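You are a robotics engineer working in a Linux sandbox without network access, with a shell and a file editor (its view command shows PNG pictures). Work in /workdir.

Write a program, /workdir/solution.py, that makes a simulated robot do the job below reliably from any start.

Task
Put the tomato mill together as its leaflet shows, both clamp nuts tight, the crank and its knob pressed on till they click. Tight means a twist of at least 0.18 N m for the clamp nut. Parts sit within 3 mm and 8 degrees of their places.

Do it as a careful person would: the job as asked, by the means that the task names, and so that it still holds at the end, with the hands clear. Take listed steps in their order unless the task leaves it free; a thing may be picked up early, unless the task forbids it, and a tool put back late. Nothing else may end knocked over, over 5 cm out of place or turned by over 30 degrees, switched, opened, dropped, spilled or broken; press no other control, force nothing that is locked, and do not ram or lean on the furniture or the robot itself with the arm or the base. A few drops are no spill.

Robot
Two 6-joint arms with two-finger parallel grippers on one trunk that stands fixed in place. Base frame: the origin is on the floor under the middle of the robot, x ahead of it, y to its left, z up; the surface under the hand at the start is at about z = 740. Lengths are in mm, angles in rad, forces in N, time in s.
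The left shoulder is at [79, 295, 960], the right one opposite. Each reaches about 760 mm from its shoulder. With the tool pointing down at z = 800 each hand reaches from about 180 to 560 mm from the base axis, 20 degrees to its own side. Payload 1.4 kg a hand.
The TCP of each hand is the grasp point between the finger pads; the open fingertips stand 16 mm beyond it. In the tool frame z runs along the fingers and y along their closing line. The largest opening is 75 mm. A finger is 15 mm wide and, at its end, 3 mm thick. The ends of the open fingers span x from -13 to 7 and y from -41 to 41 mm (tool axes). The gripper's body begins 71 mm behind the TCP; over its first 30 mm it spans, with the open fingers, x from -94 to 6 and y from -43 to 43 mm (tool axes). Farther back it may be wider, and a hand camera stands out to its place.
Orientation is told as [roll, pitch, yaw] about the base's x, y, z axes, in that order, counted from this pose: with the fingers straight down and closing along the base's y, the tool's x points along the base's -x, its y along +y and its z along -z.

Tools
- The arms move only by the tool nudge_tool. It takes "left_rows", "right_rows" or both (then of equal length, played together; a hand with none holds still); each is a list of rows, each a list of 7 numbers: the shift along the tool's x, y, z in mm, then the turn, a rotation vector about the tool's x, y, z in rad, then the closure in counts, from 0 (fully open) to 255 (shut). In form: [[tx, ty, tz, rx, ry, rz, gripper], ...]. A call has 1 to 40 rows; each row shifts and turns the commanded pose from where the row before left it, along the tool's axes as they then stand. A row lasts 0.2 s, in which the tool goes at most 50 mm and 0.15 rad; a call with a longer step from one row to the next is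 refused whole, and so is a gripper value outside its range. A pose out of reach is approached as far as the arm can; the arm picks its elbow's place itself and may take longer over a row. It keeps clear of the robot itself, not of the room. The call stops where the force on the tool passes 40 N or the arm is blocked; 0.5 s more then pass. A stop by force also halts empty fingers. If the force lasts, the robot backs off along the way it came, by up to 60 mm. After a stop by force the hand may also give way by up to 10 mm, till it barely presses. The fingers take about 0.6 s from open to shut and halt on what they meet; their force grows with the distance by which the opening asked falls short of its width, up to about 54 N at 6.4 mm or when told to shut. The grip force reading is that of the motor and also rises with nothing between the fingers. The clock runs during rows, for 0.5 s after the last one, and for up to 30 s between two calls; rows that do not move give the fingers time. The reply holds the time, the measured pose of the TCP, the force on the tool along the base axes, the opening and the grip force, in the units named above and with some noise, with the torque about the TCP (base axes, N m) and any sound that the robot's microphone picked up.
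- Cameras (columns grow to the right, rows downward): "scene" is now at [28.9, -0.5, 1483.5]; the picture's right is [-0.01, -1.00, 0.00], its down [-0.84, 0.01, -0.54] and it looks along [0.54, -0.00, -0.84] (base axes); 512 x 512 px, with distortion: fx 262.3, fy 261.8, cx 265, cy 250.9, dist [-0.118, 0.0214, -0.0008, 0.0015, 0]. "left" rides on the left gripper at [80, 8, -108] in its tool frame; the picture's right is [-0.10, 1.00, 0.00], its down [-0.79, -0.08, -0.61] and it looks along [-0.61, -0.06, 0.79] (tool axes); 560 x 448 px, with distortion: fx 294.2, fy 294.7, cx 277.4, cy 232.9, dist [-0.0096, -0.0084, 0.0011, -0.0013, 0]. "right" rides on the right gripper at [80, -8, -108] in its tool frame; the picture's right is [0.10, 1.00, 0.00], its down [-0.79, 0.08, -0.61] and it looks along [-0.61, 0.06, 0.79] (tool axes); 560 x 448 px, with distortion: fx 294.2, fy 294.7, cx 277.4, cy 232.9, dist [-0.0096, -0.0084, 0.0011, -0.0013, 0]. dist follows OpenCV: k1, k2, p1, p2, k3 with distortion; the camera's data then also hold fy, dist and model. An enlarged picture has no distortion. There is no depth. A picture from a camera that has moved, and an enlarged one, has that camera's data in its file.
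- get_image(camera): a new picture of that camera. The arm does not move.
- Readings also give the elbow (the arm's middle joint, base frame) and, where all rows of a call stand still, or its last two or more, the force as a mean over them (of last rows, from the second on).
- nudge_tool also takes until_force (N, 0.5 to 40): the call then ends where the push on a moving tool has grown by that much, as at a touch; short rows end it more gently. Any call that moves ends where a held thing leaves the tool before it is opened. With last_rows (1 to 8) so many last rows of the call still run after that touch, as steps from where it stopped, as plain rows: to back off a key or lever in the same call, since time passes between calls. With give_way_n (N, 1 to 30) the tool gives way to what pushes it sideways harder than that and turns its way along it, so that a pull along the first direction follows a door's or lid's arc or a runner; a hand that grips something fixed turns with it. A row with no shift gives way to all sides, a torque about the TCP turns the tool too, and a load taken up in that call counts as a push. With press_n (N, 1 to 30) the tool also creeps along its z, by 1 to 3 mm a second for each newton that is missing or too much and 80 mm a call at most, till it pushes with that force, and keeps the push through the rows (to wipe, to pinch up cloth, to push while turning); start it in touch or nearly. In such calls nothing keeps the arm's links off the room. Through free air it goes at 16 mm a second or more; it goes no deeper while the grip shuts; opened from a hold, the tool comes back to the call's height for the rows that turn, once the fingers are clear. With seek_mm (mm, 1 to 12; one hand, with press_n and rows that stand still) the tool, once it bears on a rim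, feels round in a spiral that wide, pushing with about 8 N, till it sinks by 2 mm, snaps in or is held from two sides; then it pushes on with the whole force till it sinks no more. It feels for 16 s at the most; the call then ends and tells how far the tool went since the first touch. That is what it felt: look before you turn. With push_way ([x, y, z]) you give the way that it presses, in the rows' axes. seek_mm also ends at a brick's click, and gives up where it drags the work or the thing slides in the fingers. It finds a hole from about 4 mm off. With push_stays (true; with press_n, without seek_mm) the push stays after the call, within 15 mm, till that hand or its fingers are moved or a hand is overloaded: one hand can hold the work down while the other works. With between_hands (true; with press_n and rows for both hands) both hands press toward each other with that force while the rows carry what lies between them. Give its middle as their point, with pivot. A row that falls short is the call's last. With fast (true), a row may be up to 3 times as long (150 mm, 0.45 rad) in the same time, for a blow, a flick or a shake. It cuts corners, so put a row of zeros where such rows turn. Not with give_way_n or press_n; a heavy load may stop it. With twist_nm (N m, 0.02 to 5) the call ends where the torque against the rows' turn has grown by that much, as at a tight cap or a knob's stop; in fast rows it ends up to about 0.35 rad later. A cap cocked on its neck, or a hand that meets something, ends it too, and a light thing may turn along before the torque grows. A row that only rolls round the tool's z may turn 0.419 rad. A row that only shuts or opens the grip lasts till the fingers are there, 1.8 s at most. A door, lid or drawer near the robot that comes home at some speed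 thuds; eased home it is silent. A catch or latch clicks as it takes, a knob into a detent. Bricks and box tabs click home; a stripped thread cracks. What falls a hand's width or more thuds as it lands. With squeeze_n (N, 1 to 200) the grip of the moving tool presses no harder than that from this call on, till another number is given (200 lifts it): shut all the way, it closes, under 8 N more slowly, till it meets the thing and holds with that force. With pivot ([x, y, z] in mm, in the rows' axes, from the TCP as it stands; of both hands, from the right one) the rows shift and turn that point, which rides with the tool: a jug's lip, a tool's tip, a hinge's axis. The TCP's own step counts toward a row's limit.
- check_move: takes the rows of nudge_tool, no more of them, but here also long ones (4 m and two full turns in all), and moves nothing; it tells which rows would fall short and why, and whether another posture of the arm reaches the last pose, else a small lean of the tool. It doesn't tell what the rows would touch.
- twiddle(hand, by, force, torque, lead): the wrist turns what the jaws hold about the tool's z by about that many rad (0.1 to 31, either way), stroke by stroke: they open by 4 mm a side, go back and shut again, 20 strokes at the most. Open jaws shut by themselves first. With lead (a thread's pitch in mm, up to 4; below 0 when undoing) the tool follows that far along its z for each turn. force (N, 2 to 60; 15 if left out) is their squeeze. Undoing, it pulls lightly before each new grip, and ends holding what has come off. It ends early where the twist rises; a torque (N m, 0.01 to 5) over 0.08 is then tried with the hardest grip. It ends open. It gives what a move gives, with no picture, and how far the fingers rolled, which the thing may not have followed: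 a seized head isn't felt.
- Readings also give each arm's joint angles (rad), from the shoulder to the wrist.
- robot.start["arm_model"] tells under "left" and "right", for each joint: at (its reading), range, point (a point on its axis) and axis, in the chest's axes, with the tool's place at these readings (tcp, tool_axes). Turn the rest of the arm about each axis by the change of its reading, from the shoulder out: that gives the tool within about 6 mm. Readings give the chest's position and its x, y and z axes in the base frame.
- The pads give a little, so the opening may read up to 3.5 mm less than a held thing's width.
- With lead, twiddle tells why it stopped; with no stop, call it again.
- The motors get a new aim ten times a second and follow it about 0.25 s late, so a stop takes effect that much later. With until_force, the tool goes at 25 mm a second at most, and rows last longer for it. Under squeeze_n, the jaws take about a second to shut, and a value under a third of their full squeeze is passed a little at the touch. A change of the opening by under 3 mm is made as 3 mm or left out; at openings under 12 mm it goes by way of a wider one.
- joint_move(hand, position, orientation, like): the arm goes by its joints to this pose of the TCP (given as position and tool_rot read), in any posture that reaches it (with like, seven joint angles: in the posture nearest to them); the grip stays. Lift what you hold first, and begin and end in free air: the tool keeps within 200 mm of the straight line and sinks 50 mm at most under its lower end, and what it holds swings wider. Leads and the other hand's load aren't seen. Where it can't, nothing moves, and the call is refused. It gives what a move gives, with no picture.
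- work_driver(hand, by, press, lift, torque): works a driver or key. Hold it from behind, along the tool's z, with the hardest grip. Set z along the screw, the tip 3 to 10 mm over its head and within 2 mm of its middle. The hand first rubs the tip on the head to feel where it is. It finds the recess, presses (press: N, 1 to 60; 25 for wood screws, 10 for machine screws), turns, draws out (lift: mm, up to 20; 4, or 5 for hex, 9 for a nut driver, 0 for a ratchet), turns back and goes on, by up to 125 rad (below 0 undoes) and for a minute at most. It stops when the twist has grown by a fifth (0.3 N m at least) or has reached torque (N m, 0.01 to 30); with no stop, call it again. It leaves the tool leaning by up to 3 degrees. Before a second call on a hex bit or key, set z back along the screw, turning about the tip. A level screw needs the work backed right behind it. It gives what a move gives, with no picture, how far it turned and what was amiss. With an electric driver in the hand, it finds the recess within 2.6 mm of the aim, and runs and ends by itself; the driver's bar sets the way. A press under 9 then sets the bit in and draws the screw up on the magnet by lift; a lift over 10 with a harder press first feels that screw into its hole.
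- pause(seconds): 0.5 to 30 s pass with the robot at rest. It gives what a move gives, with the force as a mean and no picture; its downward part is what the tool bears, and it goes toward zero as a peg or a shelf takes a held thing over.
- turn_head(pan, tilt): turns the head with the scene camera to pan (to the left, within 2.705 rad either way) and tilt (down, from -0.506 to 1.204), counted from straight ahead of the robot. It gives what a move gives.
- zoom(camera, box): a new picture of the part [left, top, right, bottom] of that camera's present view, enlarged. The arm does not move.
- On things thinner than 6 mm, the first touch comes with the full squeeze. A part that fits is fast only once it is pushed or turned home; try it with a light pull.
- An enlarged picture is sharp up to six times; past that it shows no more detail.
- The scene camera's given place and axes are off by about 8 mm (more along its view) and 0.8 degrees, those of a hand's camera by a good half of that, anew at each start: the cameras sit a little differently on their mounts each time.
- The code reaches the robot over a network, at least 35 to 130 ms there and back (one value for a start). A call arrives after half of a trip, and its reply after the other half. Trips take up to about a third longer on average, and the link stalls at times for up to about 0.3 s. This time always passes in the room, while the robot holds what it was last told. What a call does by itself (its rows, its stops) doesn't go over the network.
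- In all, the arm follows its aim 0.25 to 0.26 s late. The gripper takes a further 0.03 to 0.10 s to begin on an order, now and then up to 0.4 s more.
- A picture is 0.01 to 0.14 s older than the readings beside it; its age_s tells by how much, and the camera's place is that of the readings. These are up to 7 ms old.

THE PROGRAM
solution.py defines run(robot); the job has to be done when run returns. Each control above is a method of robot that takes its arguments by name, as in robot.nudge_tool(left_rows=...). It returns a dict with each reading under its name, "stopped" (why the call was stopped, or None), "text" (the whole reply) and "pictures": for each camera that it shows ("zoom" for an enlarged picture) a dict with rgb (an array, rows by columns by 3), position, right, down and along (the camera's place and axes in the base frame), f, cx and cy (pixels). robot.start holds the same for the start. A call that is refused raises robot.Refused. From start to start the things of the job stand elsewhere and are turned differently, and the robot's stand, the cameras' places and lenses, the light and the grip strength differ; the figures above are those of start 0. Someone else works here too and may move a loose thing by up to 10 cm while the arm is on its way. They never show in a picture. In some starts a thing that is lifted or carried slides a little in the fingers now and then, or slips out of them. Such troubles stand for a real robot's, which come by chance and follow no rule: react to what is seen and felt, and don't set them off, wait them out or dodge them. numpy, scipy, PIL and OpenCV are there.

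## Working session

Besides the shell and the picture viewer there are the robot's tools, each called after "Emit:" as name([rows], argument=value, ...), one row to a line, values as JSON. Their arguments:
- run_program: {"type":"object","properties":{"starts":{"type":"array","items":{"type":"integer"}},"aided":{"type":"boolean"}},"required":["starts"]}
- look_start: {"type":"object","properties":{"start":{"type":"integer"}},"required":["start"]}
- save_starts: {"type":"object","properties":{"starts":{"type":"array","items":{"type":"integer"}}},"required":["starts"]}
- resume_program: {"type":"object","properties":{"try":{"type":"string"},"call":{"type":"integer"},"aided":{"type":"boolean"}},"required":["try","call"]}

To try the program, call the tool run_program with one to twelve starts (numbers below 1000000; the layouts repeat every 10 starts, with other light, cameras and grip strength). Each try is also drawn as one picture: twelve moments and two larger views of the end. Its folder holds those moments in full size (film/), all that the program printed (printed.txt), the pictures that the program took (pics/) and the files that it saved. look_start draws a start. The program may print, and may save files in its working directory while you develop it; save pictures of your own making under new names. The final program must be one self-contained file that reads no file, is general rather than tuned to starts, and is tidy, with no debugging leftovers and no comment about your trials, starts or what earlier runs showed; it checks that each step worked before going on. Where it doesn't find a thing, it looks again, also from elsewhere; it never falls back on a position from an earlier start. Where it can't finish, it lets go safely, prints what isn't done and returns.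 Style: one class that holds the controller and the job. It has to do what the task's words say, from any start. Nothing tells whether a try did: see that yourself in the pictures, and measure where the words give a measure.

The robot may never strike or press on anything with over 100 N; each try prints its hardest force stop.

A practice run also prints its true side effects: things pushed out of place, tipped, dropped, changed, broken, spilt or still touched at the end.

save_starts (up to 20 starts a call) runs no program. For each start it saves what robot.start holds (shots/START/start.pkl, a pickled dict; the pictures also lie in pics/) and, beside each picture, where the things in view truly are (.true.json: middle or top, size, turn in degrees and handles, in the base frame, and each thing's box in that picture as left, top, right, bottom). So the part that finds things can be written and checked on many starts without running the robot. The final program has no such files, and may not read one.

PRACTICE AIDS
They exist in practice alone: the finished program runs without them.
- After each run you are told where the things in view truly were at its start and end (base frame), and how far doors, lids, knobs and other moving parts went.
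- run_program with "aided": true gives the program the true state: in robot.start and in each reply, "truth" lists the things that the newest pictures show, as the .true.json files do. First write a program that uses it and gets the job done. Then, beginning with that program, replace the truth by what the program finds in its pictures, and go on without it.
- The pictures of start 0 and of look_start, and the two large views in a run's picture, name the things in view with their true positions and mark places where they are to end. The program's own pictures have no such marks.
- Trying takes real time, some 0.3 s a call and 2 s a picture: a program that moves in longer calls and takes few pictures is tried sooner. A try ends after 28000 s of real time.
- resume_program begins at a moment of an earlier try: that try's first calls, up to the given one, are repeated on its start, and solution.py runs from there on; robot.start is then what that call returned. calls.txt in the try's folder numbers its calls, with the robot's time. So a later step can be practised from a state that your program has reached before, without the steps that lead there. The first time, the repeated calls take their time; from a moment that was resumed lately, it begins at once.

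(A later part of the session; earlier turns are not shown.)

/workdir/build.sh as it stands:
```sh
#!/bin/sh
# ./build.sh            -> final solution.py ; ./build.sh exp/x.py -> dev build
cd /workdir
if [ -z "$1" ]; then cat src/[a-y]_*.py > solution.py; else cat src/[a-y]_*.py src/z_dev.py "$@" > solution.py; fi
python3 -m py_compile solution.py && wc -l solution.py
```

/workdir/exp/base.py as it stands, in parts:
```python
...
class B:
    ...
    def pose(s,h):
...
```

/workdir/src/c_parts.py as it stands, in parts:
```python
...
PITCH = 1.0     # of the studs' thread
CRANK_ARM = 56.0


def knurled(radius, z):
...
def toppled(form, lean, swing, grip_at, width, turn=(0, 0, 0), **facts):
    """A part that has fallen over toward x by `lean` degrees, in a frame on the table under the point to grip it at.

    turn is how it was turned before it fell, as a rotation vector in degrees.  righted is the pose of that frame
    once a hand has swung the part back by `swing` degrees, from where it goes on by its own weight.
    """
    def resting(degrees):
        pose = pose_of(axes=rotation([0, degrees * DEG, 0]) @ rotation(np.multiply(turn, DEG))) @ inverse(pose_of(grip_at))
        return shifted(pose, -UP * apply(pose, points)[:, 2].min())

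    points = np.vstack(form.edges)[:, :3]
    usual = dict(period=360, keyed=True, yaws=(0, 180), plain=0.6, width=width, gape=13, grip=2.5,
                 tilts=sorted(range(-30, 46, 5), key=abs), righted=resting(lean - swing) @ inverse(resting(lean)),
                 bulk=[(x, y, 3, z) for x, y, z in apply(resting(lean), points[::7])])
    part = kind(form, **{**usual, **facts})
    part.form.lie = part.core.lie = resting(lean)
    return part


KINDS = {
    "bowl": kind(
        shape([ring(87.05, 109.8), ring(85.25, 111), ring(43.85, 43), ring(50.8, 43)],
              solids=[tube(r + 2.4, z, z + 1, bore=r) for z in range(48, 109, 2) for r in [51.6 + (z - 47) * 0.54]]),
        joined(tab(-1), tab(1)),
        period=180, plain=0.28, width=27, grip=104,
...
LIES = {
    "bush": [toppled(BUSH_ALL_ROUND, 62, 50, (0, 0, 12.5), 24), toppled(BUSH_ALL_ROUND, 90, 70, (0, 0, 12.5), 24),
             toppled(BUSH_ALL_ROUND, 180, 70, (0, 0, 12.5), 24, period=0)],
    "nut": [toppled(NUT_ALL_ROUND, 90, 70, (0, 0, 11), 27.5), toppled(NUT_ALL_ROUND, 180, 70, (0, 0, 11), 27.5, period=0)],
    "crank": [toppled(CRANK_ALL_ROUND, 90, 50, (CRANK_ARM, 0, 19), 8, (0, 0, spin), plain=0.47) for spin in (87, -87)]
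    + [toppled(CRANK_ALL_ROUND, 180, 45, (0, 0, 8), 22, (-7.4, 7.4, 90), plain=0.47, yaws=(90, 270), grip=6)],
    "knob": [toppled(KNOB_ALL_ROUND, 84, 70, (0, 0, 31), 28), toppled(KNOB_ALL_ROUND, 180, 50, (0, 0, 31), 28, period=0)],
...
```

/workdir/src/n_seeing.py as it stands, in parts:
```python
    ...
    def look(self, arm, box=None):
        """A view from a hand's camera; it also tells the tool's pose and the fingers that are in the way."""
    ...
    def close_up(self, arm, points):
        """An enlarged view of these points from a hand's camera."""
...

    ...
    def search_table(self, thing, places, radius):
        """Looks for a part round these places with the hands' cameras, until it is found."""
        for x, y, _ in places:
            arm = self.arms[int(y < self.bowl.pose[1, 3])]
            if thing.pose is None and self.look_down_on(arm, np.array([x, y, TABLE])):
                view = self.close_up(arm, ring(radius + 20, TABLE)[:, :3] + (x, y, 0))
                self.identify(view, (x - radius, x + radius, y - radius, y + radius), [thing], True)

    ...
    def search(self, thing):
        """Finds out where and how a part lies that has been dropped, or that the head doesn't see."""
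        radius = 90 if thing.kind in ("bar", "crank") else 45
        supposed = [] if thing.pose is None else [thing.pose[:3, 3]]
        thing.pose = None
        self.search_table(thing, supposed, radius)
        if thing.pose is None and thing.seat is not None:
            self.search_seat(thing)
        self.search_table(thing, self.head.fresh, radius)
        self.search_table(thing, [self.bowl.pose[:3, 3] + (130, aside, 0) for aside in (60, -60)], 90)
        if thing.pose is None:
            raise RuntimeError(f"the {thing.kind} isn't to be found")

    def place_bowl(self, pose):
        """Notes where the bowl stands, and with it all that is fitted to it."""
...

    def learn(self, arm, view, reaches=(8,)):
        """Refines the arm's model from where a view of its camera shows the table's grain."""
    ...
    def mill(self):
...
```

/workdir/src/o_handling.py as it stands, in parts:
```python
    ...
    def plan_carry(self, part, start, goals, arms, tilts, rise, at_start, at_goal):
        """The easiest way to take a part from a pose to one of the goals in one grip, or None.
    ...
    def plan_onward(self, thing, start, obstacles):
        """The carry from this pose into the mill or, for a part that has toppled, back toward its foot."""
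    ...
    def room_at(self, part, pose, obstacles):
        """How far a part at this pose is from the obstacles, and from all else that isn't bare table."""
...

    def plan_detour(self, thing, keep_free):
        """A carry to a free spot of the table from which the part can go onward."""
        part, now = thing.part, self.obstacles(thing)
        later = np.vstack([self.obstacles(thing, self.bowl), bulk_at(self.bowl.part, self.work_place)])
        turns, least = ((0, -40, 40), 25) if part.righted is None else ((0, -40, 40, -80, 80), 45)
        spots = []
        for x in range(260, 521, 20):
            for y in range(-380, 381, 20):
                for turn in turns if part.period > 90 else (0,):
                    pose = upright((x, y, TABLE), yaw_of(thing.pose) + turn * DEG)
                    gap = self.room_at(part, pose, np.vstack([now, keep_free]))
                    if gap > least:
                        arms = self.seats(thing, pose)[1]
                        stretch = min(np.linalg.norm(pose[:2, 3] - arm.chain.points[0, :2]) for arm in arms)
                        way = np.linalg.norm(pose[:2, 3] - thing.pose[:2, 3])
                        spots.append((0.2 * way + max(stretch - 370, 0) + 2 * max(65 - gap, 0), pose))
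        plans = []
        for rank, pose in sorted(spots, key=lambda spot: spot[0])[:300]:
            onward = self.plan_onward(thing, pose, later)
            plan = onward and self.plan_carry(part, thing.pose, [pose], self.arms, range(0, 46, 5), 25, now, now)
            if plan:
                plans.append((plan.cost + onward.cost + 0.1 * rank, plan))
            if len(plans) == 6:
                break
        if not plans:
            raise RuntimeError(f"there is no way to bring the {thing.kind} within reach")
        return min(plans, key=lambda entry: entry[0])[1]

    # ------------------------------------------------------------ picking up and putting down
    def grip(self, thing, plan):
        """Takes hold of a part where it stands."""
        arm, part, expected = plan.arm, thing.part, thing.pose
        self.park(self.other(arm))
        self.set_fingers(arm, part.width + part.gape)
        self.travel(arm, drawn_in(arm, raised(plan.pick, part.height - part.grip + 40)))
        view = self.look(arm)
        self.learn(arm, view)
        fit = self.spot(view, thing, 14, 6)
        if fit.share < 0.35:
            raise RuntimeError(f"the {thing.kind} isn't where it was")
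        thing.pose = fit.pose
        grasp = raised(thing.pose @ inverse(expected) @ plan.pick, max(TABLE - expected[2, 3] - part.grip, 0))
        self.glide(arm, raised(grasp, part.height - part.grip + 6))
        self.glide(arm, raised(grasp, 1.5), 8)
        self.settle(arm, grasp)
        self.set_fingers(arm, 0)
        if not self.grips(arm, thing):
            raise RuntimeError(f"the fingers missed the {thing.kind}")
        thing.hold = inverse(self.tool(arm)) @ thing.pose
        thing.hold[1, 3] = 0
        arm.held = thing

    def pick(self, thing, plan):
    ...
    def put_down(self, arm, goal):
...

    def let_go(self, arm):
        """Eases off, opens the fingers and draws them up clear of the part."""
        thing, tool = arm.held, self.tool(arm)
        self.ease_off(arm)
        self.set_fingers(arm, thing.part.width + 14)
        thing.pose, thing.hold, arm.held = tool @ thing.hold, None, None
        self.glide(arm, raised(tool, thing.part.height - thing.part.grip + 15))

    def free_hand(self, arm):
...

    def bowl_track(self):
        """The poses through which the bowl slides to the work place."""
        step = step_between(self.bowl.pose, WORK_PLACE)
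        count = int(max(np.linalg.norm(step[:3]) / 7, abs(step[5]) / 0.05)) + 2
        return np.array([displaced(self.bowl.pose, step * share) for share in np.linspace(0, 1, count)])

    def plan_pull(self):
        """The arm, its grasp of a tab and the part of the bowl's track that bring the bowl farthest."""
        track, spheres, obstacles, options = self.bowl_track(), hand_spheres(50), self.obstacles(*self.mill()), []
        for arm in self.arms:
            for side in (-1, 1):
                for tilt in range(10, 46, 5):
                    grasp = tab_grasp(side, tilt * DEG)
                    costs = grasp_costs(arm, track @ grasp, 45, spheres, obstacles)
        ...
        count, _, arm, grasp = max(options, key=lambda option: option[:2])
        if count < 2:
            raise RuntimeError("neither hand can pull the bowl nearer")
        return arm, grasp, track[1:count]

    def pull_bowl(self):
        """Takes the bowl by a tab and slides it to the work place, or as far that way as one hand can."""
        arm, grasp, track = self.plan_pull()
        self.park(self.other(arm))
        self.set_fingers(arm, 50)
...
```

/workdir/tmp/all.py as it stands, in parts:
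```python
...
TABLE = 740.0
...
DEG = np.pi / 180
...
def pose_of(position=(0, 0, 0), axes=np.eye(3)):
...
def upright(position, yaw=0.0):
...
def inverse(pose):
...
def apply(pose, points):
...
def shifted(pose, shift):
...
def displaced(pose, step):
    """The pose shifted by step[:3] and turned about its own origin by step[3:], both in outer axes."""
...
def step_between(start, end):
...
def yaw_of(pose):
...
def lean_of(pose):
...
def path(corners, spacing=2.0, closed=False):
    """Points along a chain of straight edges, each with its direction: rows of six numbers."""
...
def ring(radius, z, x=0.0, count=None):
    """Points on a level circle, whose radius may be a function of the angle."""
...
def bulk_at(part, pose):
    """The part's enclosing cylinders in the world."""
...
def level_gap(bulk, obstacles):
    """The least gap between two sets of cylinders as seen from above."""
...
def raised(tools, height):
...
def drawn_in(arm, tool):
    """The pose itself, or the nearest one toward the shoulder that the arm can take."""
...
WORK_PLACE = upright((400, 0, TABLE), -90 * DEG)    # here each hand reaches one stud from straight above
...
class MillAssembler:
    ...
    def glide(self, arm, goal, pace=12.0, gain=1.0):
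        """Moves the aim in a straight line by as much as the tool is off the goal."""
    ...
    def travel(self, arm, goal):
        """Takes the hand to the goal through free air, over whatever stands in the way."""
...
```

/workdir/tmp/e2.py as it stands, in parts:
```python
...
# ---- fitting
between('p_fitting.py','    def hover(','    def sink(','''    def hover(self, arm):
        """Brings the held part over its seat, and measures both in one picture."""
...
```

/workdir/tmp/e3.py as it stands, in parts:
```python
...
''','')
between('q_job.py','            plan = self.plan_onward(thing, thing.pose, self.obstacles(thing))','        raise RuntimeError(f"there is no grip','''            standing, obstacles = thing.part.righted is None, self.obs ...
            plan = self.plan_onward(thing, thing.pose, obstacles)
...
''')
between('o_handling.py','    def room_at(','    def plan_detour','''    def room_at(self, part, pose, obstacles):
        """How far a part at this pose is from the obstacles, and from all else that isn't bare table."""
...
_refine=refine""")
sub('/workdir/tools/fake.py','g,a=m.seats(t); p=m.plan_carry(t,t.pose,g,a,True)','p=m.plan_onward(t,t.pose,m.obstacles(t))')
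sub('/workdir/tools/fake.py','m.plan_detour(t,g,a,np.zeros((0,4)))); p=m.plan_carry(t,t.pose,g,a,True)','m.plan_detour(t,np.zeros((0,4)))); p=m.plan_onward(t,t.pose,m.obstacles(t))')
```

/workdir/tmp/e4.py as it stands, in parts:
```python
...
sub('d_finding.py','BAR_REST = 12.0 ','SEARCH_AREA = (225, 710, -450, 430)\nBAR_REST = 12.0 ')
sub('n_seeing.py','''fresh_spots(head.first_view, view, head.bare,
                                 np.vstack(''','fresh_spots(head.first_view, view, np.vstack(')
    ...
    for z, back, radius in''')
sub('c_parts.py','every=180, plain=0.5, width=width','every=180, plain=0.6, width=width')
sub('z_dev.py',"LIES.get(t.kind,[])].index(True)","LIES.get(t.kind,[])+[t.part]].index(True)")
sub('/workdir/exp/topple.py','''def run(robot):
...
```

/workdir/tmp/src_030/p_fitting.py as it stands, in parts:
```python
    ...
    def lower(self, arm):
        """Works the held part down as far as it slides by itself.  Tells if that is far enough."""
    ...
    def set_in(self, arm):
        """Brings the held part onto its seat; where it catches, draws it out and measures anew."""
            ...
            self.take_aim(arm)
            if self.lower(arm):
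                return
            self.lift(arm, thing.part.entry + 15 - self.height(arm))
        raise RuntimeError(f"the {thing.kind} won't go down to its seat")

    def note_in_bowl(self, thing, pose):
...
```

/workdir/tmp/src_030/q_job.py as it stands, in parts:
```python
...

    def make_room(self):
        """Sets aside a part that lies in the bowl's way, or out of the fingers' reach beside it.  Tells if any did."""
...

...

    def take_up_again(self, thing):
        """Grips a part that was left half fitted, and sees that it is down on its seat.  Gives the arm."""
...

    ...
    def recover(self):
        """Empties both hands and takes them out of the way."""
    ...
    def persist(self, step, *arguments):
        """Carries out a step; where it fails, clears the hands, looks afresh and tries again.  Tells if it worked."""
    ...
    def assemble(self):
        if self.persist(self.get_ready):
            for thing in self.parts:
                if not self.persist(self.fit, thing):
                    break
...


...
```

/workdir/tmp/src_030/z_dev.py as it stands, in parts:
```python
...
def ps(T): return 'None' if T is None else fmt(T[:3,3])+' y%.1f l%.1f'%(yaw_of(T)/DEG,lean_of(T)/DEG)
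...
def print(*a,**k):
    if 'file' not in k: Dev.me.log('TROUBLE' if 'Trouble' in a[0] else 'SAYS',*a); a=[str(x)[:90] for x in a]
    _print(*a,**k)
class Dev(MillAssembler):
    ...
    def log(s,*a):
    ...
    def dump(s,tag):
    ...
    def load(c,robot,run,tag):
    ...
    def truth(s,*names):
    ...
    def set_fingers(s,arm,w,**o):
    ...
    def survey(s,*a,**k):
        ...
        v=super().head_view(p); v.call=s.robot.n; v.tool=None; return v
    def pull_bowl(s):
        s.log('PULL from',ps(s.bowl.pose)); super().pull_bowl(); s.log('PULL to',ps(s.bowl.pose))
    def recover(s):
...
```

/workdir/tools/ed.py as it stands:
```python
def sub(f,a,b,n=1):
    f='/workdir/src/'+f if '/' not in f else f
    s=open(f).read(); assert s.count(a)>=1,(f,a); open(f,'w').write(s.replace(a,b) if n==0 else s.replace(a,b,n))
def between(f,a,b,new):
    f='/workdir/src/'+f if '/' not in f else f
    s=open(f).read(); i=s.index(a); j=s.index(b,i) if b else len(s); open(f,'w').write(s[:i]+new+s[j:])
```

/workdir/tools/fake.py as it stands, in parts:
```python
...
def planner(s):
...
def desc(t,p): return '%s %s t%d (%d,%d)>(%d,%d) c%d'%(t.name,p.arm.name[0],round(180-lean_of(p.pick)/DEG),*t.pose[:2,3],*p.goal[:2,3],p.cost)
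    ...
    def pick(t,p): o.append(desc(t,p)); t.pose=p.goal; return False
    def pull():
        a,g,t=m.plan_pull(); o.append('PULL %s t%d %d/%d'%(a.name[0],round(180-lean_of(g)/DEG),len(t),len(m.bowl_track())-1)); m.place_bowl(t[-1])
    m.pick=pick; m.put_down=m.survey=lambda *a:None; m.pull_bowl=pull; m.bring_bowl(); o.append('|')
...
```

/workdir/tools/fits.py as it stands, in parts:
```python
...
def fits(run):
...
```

```bash
cd /workdir && python3 - <<'E'
import sys; sys.path.insert(0,'tools')
from ed import *
sub('c_parts.py','(0, 0, spin), plain=0.47)','(0, 0, spin), plain=0.42)')
sub('c_parts.py','90), plain=0.47, yaws','90), plain=0.42, yaws')
sub('o_handling.py','''        if not plans:
            raise RuntimeError(f"there is no way to bring the {thing.kind} within reach")
        return min(plans, key=lambda entry: entry[0])[1]
''','''        return min(plans, key=lambda entry: entry[0])[1] if plans else None
''')
sub('o_handling.py','''from which the part can go onward."""''','''from which the part can go onward, or None."""''')
sub('o_handling.py','''        part, now = thing.part, self.obstacles(thing)
''','''        part, now = thing.part, self.obstacles(thing)
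        if not self.within_grasp(thing, now):
            return None
''')
sub('o_handling.py','''    def plan_detour(''','''    def within_grasp(self, thing, obstacles):
        return bool(self.plan_carry(thing.part, thing.pose, [thing.pose], self.arms, ANY_TILT, 25, obstacles, obstacles))

    def plan_detour(''')
sub('o_handling.py','self.arms, range(0, 46, 5), 25, now, now)','self.arms, ANY_TILT, 25, now, now)')
sub('o_handling.py','self.obstacles(thing, self.bowl), bulk_at','self.obstacles(thing, *self.mill()), bulk_at')
sub('c_parts.py','''CRANK_ARM = 56.0
''','''CRANK_ARM = 56.0
ANY_TILT = [*range(0, 46, 5), *range(-5, -31, -5)]      # degrees by which the tool can lean near the table
''')
sub('c_parts.py','tilts=sorted(range(-30, 46, 5), key=abs)','tilts=ANY_TILT')
sub('o_handling.py','''    def let_go(self, arm):''','''    def set_aside(self, thing, keep_free):
        """Carries a part to a free spot of the table.  What keeps the fingers from it is moved away first."""
        for _ in range(3):
            plan = self.plan_detour(thing, keep_free)
            if plan:
                self.pick(thing, plan)
                self.put_down(plan.arm, plan.goal)
                return
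            self.clear_around(thing)
        raise RuntimeError(f"the {thing.kind} stays hemmed in")

    def clear_around(self, thing):
        """Moves a neighbour, or the bowl, without which the fingers would get at this part."""
        for other in self.loose_parts():
            if other is not thing and self.within_grasp(thing, self.obstacles(thing, other)):
                plan = self.plan_detour(other, np.array([(*thing.pose[:2, 3], 130, 0)]))
                if plan:
                    self.pick(other, plan)
                    self.put_down(plan.arm, plan.goal)
                    return
        obstacles = self.obstacles(*self.mill())
        goals = sorted((shifted(self.bowl.pose, way) for way in ring(70, 0, count=16)[:, :3]),
                       key=lambda goal: -np.linalg.norm(goal[:2, 3] - thing.pose[:2, 3]))
        for goal in goals[:8] if self.within_grasp(thing, self.obstacles(thing, *self.mill())) else ():
            footprint = np.vstack([bulk_at(self.bowl.part, goal), (*goal[:2, 3], 92, 0)])
            if level_gap(footprint, obstacles) > 0 and len(self.plan_pull(goal)[2]) > 7:
                self.pull_bowl(goal)
                return
        raise RuntimeError(f"there is no way to get at the {thing.kind}")

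    def let_go(self, arm):''')
sub('o_handling.py','''        self.glide(arm, raised(tool, thing.part.height - thing.part.grip + 15))
''','''        if thing.part.righted is not None:
            tool = tool @ pose_of((0, 0, -25))
            self.glide(arm, tool)
        self.glide(arm, raised(tool, thing.part.height - thing.part.grip + 15))
''')
sub('o_handling.py','''    def bowl_track(self):
        """The poses through which the bowl slides to the work place."""
        step = step_between(self.bowl.pose, WORK_PLACE)''','''    def bowl_track(self, goal):
        """The poses through which the bowl slides to a goal."""
        step = step_between(self.bowl.pose, goal)''')
sub('o_handling.py','def plan_pull(self):','def plan_pull(self, goal):')
sub('o_handling.py','self.bowl_track(), hand','self.bowl_track(goal), hand')
sub('o_handling.py','''        if count < 2:
            raise RuntimeError("neither hand can pull the bowl nearer")
''','')
sub('o_handling.py','''    def pull_bowl(self):
        """Takes the bowl by a tab and slides it to the work place, or as far that way as one hand can."""
        arm, grasp, track = self.plan_pull()
''','''    def pull_bowl(self, goal):
        """Takes the bowl by a tab and slides it to the goal, or as far that way as one hand can."""
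        arm, grasp, track = self.plan_pull(goal)
        if not len(track):
            raise RuntimeError("neither hand can pull the bowl")
''')
between('q_job.py','    def make_room','    def take_up_again','''    def loose_parts(self):
        """The parts that have been found and aren't in the mill, the nearest first."""
        return sorted((thing for thing in self.parts if thing.pose is not None and thing.in_bowl is None),
                      key=lambda thing: thing.pose[0, 3])

    def make_room(self):
        """Sets aside a part that lies in the bowl's way, or out of the fingers' reach beside it.  Tells if any did."""
        self.work_place, track = WORK_PLACE, self.bowl_track(WORK_PLACE)
        lane = np.vstack([[(*pose[:2, 3], 100, 0) for pose in track], (*WORK_PLACE[:2, 3], 115, 0),
                          bulk_at(self.bowl.part, WORK_PLACE) + (0, 0, 20, 0)])
        with_handle = np.vstack([lane] + [(*apply(pose, (0, 150, 0))[:2], 45, 0) for pose in track])
        for thing in self.loose_parts():
            swept, bulk = with_handle if thing.kind == "paddle" else lane, bulk_at(thing.part, thing.pose)
            if level_gap(bulk, swept) < min(5, level_gap(bulk, lane[:1])):
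                if thing.dropped:
                    self.search(thing)
                self.set_aside(thing, swept)
                return True
        return False

    def bring_bowl(self):
        """Sees to it that the bowl stands near enough to the work place."""
        looked = True
        for _ in range(20):
            miss = step_between(self.bowl.pose, WORK_PLACE)
            if np.linalg.norm(miss[:2]) < 22 and abs(miss[5]) < 9 * DEG:
                self.work_place = self.bowl.pose
                return
            if self.make_room():
                looked = False
            elif looked:
                self.pull_bowl(WORK_PLACE)
            else:
                self.survey()
                looked = True
        raise RuntimeError("the bowl won't come to the work place")

    def fetch(self, thing):
        """Takes a part in a grip in which it can be fitted, and gives the arm.

        If need be, it first sets the part down elsewhere, or stands it up.
        """
        for _ in range(8):
            self.bring_bowl()
            if thing.pose is None or thing.dropped:
                self.search(thing)
            standing, obstacles = thing.part.righted is None, self.obstacles(thing)
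            plan = self.plan_onward(thing, thing.pose, obstacles)
            if plan and standing:
                self.pick(thing, plan)
                thing.seat = inverse(self.work_place) @ plan.goal
                return plan.arm
            if plan and self.room_at(thing.part, thing.pose, obstacles) > 25:
                self.pick(thing, plan)
                self.put_down(plan.arm, plan.goal)
            else:
                self.set_aside(thing, bulk_at(self.bowl.part, self.work_place) + (0, 0, 20, 0))
        raise RuntimeError(f"there is no grip in which to fit the {thing.kind}")

''')
sub('z_dev.py','''    def pull_bowl(s):
        s.log('PULL from',ps(s.bowl.pose)); super().pull_bowl();''','''    def pull_bowl(s,g):
        s.log('PULL from',ps(s.bowl.pose)); super().pull_bowl(g);''')
E
sed -n '/def fit(self/,/def recover/p' src/q_job.py
```

```text
    def fit(self, thing):
        """One step of the leaflet."""
        if thing.pose is None and thing.seat is not None:
            self.search_seat(thing)
        if thing.pose is None:
            self.search_table()
        if thing.pose is None:
            raise RuntimeError(f"the {thing.kind} isn't to be found")
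        self.bring_bowl()
        if thing.in_bowl is None:
            arm = self.fetch(thing)
            self.set_in(arm)
            self.note_in_bowl(thing, self.tool(arm) @ thing.hold)
        else:
            arm = self.take_up_again(thing)
        if thing.kind == "nut":
            self.screw_down(arm, thing)
        elif thing.part.clicks:
            self.press_home(arm, thing)
        self.let_go(arm)
        self.inspect(arm, thing)
        thing.done = True

    def recover(self):
```

```bash
cd /workdir && python3 - <<'E'
import sys; sys.path.insert(0,'tools')
from ed import *
between('q_job.py','    def fetch(','            standing, obstacles','''    def bring_to_seat(self, thing):
        """Takes a part to its seat in the mill, and gives the arm, which still holds it.

        If need be, it first sets the part down elsewhere, or stands it up.
        """
        for _ in range(8):
            self.bring_bowl()
            if thing.in_bowl is None and (thing.pose is None or thing.dropped):
                self.search(thing)
            if thing.in_bowl is not None:
                return self.take_up_again(thing)
''')
sub('q_job.py','''                thing.seat = inverse(self.work_place) @ plan.goal
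''','''                thing.seat = inverse(self.work_place) @ plan.goal
                self.set_in(plan.arm)
''')
between('q_job.py','''        if thing.pose is None and thing.seat is not None:''','''        if thing.kind == "nut":
            self.screw''','''        arm = self.bring_to_seat(thing)
''')
sub('p_fitting.py','''            if self.lower(arm):
                return
''','''            if self.lower(arm):
                self.note_in_bowl(thing, self.tool(arm) @ thing.hold)
                return
''')
sub('n_seeing.py','''        thing.pose = None
        self.search_table(thing, supposed''','''        thing.pose, thing.dropped = None, True
        self.search_table(thing, supposed''')
E
cat > exp/cont.py <<'E'
import traceback
def cont(robot,run,tag,cls=Dev):
    m=cls.load(robot,run,tag)
    try:
        m.recover(); m.survey(); m.get_ready=lambda:None; m.assemble(); del m.get_ready
    except Exception: m.log(traceback.format_exc()); print('EXC',traceback.format_exc()[-150:])
    m.truth(); m.dump('end')
E
sed -i 's/def pull():/def pull(goal):/; s/m.plan_pull()/m.plan_pull(goal)/; s/m.bowl_track()/m.bowl_track(goal)/; s/m.blocks=np.c_.*/m.blocks=np.array([(*apply(m.things["bar"].pose, (x, y, 0))[:2], 7.5, TABLE + BAR_REST) for x, y in REST_PLAN])/' tools/fake.py
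cat > tmp/w4.py <<'E'
import sys; sys.path.insert(0,'tools')
from fake import *
import collections
rng=np.random.default_rng(int(sys.argv[1])); tally=collections.Counter()
for s in range(10):
  for k in range(2):
    m=planner(s); o=[]
    def pick(t,p):
        o.append(desc(t,p)); t.pose=p.goal
        if lean_of(p.goal)>0.1:
            own=p.goal@t.part.form.lie
            t.part=LIES['crank'][0] if t.part is LIES['crank'][2] else KINDS['crank']
            q=own@inverse(t.part.form.lie); t.pose=upright((*q[:2,3],TABLE),yaw_of(q))
    def pull(goal):
        a,g,t=m.plan_pull(goal); m.place_bowl(t[-1]); o.append('PULL %s'%t[-1][:2,3].round())
    m.pick=pick; m.put_down=m.survey=m.search=lambda *a:None; m.pull_bowl=pull
    for t in m.parts[:6]:
        m.set_in=lambda a:m.note_in_bowl(t,t.pose); m.bring_to_seat(t)
    t=m.things['crank']; lie=rng.integers(3); t.part=LIES['crank'][lie]; p0=t.pose
    while True:
        t.pose=upright(p0[:3,3]+np.r_[rng.normal(0,45,2),0],rng.uniform(0,6.3))
        if level_gap(bulk_at(t.part,t.pose),m.obstacles(t))>0 and t.pose[0,3]>250: break
    o.clear(); t0=time.time(); d='%d lie%d %s y%d'%(s,lie,t.pose[:2,3].round(),yaw_of(t.pose)/DEG)
    try: m.bring_to_seat(t); r='ok'
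    except RuntimeError as e: r=str(e)
    print(d,'%.0fs'%(time.time()-t0),r,len(o),'; '.join(o) if r!='ok' else ' '.join(x.split()[0] for x in o))
E
python3 tmp/w4.py 0
```

```text
0 lie2 [274. 307.] y5 3s ok 5 crank crank crank crank crank
0 lie1 [256. 294.] y-141 2s ok 3 crank crank crank
1 lie2 [350. 160.] y-65 3s ok 4 crank crank crank crank
1 lie2 [326. 184.] y-48 2s ok 4 crank crank crank crank
2 lie0 [612. 194.] y10 1s ok 3 crank crank crank
2 lie1 [655. 117.] y-126 0s there is no way to get at the crank 0 
3 lie0 [578. 219.] y-5 1s ok 3 crank crank crank
3 lie1 [553. 263.] y-111 1s ok 3 crank crank crank
4 lie2 [525. 230.] y-170 2s ok 5 crank crank crank crank crank
4 lie1 [548. 176.] y-38 1s ok 3 crank crank crank
5 lie0 [360. 159.] y141 1s ok 3 crank crank crank
5 lie2 [286. 189.] y-135 0s ok 3 crank crank crank
6 lie0 [629. 186.] y86 0s there is no way to get at the crank 0 
6 lie0 [570. 200.] y121 2s ok 3 crank crank crank
7 lie1 [458. 339.] y83 1s ok 3 crank crank crank
7 lie0 [409. 288.] y71 1s ok 3 crank crank crank
8 lie2 [559. 261.] y-117 1s ok 4 crank crank crank crank
8 lie0 [652. 305.] y131 6s ok 3 crank crank crank
9 lie1 [441. 257.] y158 1s ok 3 crank crank crank
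9 lie0 [410. 309.] y0 1s ok 3 crank crank crank
```

```bash
cd /workdir && cat > exp/r.py <<'E'
def run(robot): cont(robot,'030_start79','rec496')
E
python3 - <<'E'
import sys; sys.path.insert(0,'/workdir/tools')
from ed import *
sub('q_job.py','''            for thing in self.parts:
                if not self.persist(self.fit, thing):''','''            for thing in self.parts:
                if not (thing.done or self.persist(self.fit, thing)):''')
sub('/workdir/exp/cont.py','m.get_ready=lambda:None; m.assemble(); del m.get_ready','cls.get_ready=lambda s:None; m.assemble()')
E
./build.sh exp/cont.py exp/r.py; sed -n 494,498p runs/030_start79/calls.txt | cut -c1-100
```

```text
1990 solution.py
494 790.2 s nudge_tool
495 791.8 s nudge_tool
496 791.9 s get_image
497 792.7 s nudge_tool
498 793.6 s nudge_tool
```

Emit:
resume_program(try="030_start79", call=496, aided=true)

```text
start 79: the program ran to its end; ended at 1041 s after 168 calls; force stops 0; side effects: none; picture: runs/031_start79/film.png
truly, at the start (base frame, mm): tomato mill bowl middle [532.0, 24.0, 805.0], turned -90.0 degrees; sieve disc middle [343.0, -8.0, 751.0], turned -178.0 degrees; mill paddle middle [525.0, -206.0, 789.0], turned -8.0 degrees; bridge bar middle [496.0, -324.0, 754.0], turned -3.0 degrees; bearing bush middle [388.0, 170.0, 748.0], turned -128.0 degrees; clamp nut middle [624.0, 254.0, 747.0], turned 15.0 degrees; clamp nut middle [339.0, 222.0, 747.0], turned -80.0 degrees; mill crank middle [463.0, 213.0, 753.0], turned -29.0 degrees; crank knob middle [622.0, -160.0, 760.0], turned -121.0 degrees; mozzarella slice middle [457.0, 328.0, 754.0], turned -90.0 degrees; mozzarella slice middle [460.0, 392.0, 754.0], turned 90.0 degrees; sausage slice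 middle [523.0, 328.0, 754.0], turned -53.0 degrees; tomato half middle [526.0, 392.0, 756.0], turned 127.0 degrees; wooden rest middle [496.0, -324.0, 746.0], turned -3.0 degrees; prep board middle [557.0, 360.0, 744.0], turned -90.0 degrees; sausage slice middle [589.0, 328.0, 754.0], turned -16.0 degrees
truly, at the end (base frame, mm): tomato mill bowl middle [458.0, 7.0, 805.0], turned -178.0 degrees; sieve disc middle [408.0, 5.0, 794.0], turned 144.0 degrees; mill paddle middle [408.0, 4.0, 834.0], turned 2.0 degrees; bridge bar middle [408.0, 3.0, 855.0], turned 93.0 degrees; bearing bush middle [408.0, 4.0, 858.0], turned -112.0 degrees; clamp nut middle [412.0, -93.0, 865.0], turned -102.0 degrees; clamp nut middle [404.0, 101.0, 865.0], turned 163.0 degrees; mill crank middle [381.0, 3.0, 883.0], turned -177.0 degrees; crank knob middle [352.0, 1.0, 896.0], turned -88.0 degrees; mozzarella slice middle [460.0, 392.0, 754.0], turned 90.0 degrees; mozzarella slice middle [457.0, 328.0, 754.0], turned -90.0 degrees; tomato half middle [526.0, 392.0, 756.0], turned 127.0 degrees; wooden rest middle [496.0, -324.0, 746.0], turned -3.0 degrees; sausage slice middle [523.0, 328.0, 754.0], turned -53.0 degrees; prep board middle [557.0, 360.0, 744.0], turned -90.0 degrees; pizza base middle [557.0, 615.0, 761.0], turned -90.0 degrees
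The tomato mill is assembled.
```

```bash
cd /workdir; tools/t 031; grep "FOUND\|PICK\|hold\|fit crank\|fit grip\|fit put" runs/031_start79/log.txt | cut -c1-200 | head -24; python3 tools/fits.py 031_start79 10-70 s=330 c=4 >/dev/null
```

```text
031_start79 | 20 crankL | 42 crankL | 63 crankL 1 snap ok | 103 knobR | 122 knobR 1 snap ok END t1041 r378
14 t814 r41 FOUND crank [576 756 -80 100] None lie 0 []
20 t832 r68 FOUND crank [416 596 179 359] [491.7 274.1 740.0] y-176.2 l0.0 lie 90 [(0.47, 90)]
20 t832 r69 PICK crank left [491.7 274.1 740.0] y-176.2 l0.0 tool [491.7 274.1 758.5] y3.8 l0.0 goal [340.0 260.0 740.0] y143.8 l0.0 cost 0.8
23 t847 r82   fit grip [490.7 269.7 740.0] y-176.3 l0.0 share 0.36 n205
33 t859 r97   fit check_hold [-1.1 0.7 24.2] y0.4 l179.7 share 0.50 n128
33 t859 r97   hold change [-2.38 0.70 1.10 -0.27 -0.41 0.30]
42 t870 r122 FOUND crank [250 430 169 349] [341.8 259.0 740.0] y143.5 l0.0 lie 90 [(0.54, 90), (0.46, 171)]
42 t870 r122 PICK crank left [341.8 259.0 740.0] y143.5 l0.0 tool [337.8 262.0 759.3] y-36.5 l35.0 goal [336.7 262.8 753.9] y143.5 l50.0 cost 30.6
45 t886 r134   fit grip [340.2 258.2 740.0] y142.7 l0.0 share 0.51 n216
54 t897 r148   fit check_hold [4.1 -0.3 21.9] y2.5 l144.9 share 0.48 n144
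54 t897 r148   hold change [-2.48 -0.34 3.32 0.75 0.23 1.94]
63 t908 r174 FOUND crank [248 428 173 353] [323.6 206.6 740.0] y56.5 l0.0 lie 0 [(0.72, 0), (0.48, 171)]
63 t908 r174   fit crank [323.6 206.6 740.0] y56.5 l0.0 share 0.49 n191
63 t908 r174 PICK crank left [323.6 206.6 740.0] y56.5 l0.0 tool [324.1 207.7 765.1] y-113.5 l15.0 goal [402.1 0.7 869.7] y-177.0 l0.0 cost 21.5
66 t926 r190   fit crank [322.1 205.4 740.0] y55.8 l0.0 share 0.53 n190
74 t939 r212   fit crank [7.8 0.2 22.9] y1.8 l165.2 share 0.80 n172
74 t939 r212   hold change [2.63 0.17 -0.59 -2.29 -0.27 -8.01]
102 t965 r267   fit crank [403.1 0.7 869.7] y-176.8 l0.0 share 0.65 n193
103 t965 r269 PICK knob right [617.9 -163.7 740.0] y90.0 l0.0 tool [614.3 -164.3 778.1] y10.0 l30.0 goal [420.0 -220.0 740.0] y90.0 l0.0 cost 12.0
117 t989 r294   hold change [-1.29 0.34 -0.67 0.09 -0.62 0.00]
122 t995 r302 PICK knob right [421.3 -219.2 740.0] y90.0 l0.0 tool [420.1 -219.4 778.1] y10.0 l15.0 goal [347.1 -2.5 875.7] y123.0 l0.0 cost 6.0
136 t1010 r323   hold change [0.01 0.18 -0.11 0.14 -0.41 0.00]
```

View /workdir/tmp/a.png

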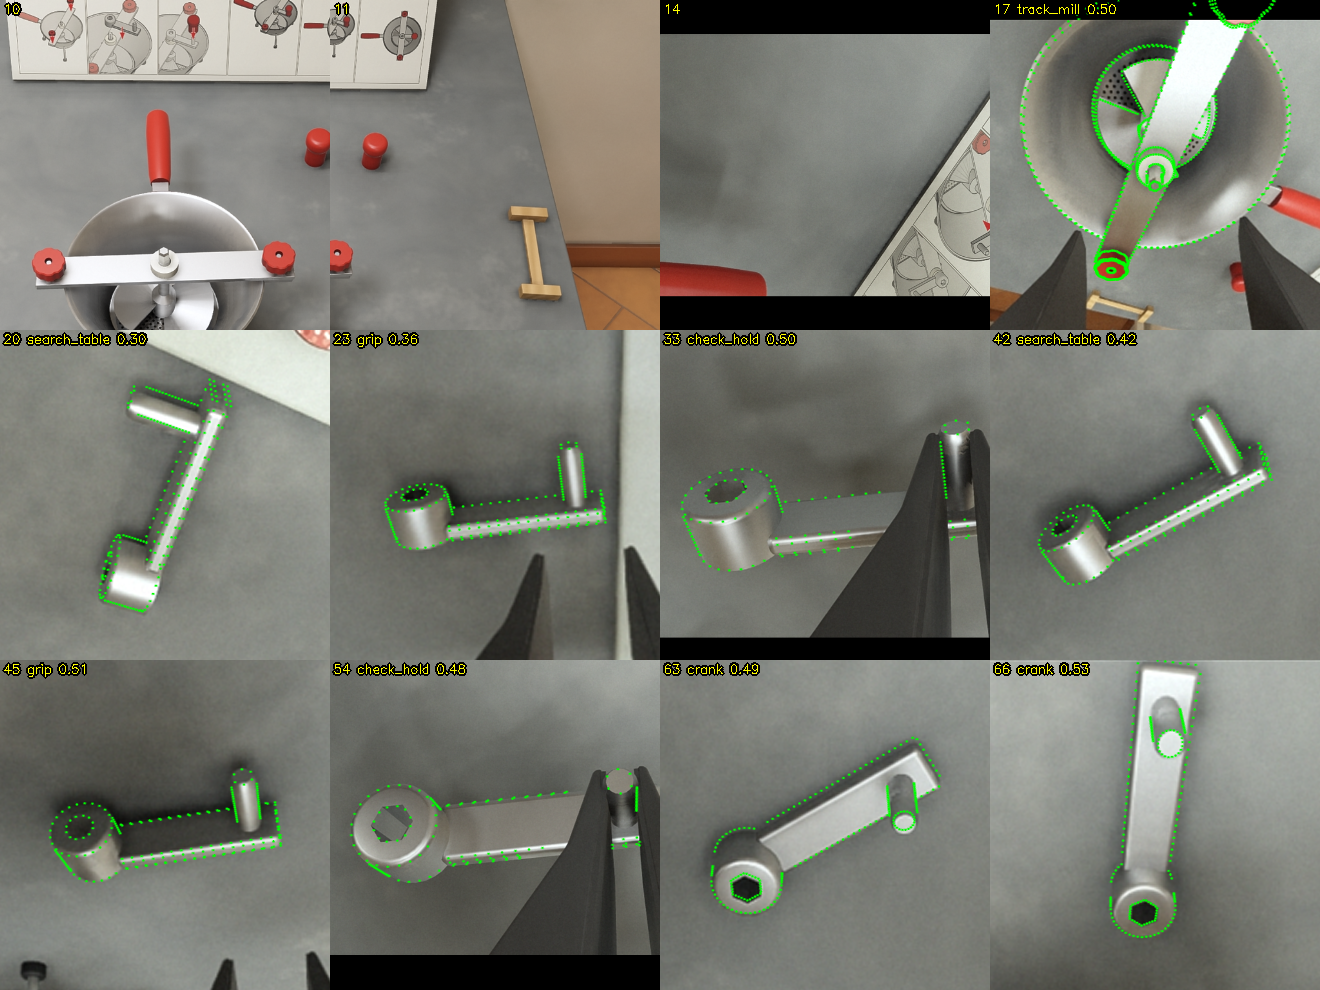

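```bash
cd /workdir && cat > tools/shares <<'E'
#!/usr/bin/env python3
import sys,glob,pickle,collections,numpy as np
S=collections.defaultdict(list)
for r in sys.argv[1:]:
  for f in sorted(glob.glob(f'/workdir/runs/{r}*/fits.pkl')):
    f=open(f,'rb')
    while True:
        try: d=pickle.load(f)
        except Exception: break
        S[d['by'],d['name']].append(d['share'])
for k in sorted(S): v=np.sort(S[k]); print(*k,len(v),' '.join('%.2f'%x for x in v[:6]),'| med %.2f'%np.median(v))
E
chmod +x tools/shares; tools/shares 027 030
```

```text
check_hold bar 20 0.61 0.61 0.63 0.63 0.63 0.64 | med 0.66
check_hold bush 40 0.61 0.65 0.69 0.69 0.70 0.70 | med 0.79
check_hold crank 24 0.22 0.23 0.29 0.33 0.33 0.35 | med 0.60
check_hold disc 26 0.75 0.76 0.77 0.77 0.78 0.78 | med 0.84
check_hold knob 19 0.75 0.79 0.79 0.80 0.83 0.84 | med 0.88
check_hold nut 67 0.60 0.66 0.67 0.67 0.68 0.69 | med 0.77
check_hold paddle 19 0.56 0.57 0.58 0.58 0.60 0.63 | med 0.64
find nut 1 0.67 | med 0.67
line_up hover 211 0.00 0.00 0.00 0.00 0.01 0.05 | med 0.58
line_up take_aim 179 0.25 0.29 0.30 0.30 0.31 0.32 | med 0.59
line_up track_mill 393 0.21 0.21 0.22 0.22 0.23 0.23 | med 0.51
spot bar 39 0.65 0.67 0.67 0.69 0.70 0.71 | med 0.79
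spot bush 54 0.59 0.61 0.65 0.66 0.67 0.69 | med 0.79
spot crank 39 0.43 0.45 0.46 0.46 0.46 0.46 | med 0.56
spot disc 48 0.10 0.47 0.51 0.52 0.52 0.53 | med 0.65
spot knob 34 0.40 0.42 0.48 0.49 0.51 0.52 | med 0.62
spot nut 106 0.12 0.46 0.48 0.48 0.48 0.48 | med 0.58
spot paddle 41 0.41 0.47 0.48 0.51 0.51 0.51 | med 0.62
```

```bash
cd /workdir && python3 - <<'E'
import sys; sys.path.insert(0,'/workdir/tools')
from ed import *
sub('o_handling.py','if fit.share < 0.35:','if fit.share < 0.27:')
sub('n_seeing.py','''                view = self.close_up(arm, ring(radius + 20''','''                self.learn(arm, self.look(arm))
                view = self.close_up(arm, ring(radius + 20''')
E
cat > exp/slip.py <<'E'
import traceback
ATTEMPTS=5
class Slip(Dev):
    todo={'disc':1,'paddle':1,'bar':2,'crank':2}
    def pick(s,t,plan):
        super().pick(t,plan); arm=plan.arm; rng=Slip.rng
        if Slip.todo.get(t.kind) and t.part.righted is None and np.linalg.norm(s.bowl.pose[:2,3]-(400,0))<30:
            Slip.todo[t.kind]-=1; T=s.tool(arm); k=(25 if t.kind=='crank' else 5)*DEG
            s.travel(arm,drawn_in(arm,displaced(T,np.r_[rng.uniform(-18,18,2),rng.uniform(30,80),rng.uniform(-k,k,3)])))
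            s.set_fingers(arm,60); s.set_fingers(arm,0); raise RuntimeError('the held thing left the tool')
    def fit(s,t):
        if t.kind in('nut','knob'): t.done=True
        else: super().fit(t)
def run(robot):
    m=Slip(robot); Slip.rng=np.random.default_rng(int(robot.start['left_position'][0]*10))
    try: m.assemble()
    except Exception: m.log(traceback.format_exc()); print('EXC',traceback.format_exc()[-90:])
    m.truth(); m.dump('end')
E
sed -i "s/a=\[str(x)\[:90\] for x in a\]/a=[str(x)[:60] for x in a]/" src/z_dev.py; sed -i "s/^    _print(\*a,\*\*k)/    if 'file' in k or 'Trouble' not in a[0]: _print(*a,**k)/" src/z_dev.py; ./build.sh exp/slip.py
```

```text
2001 solution.py
```

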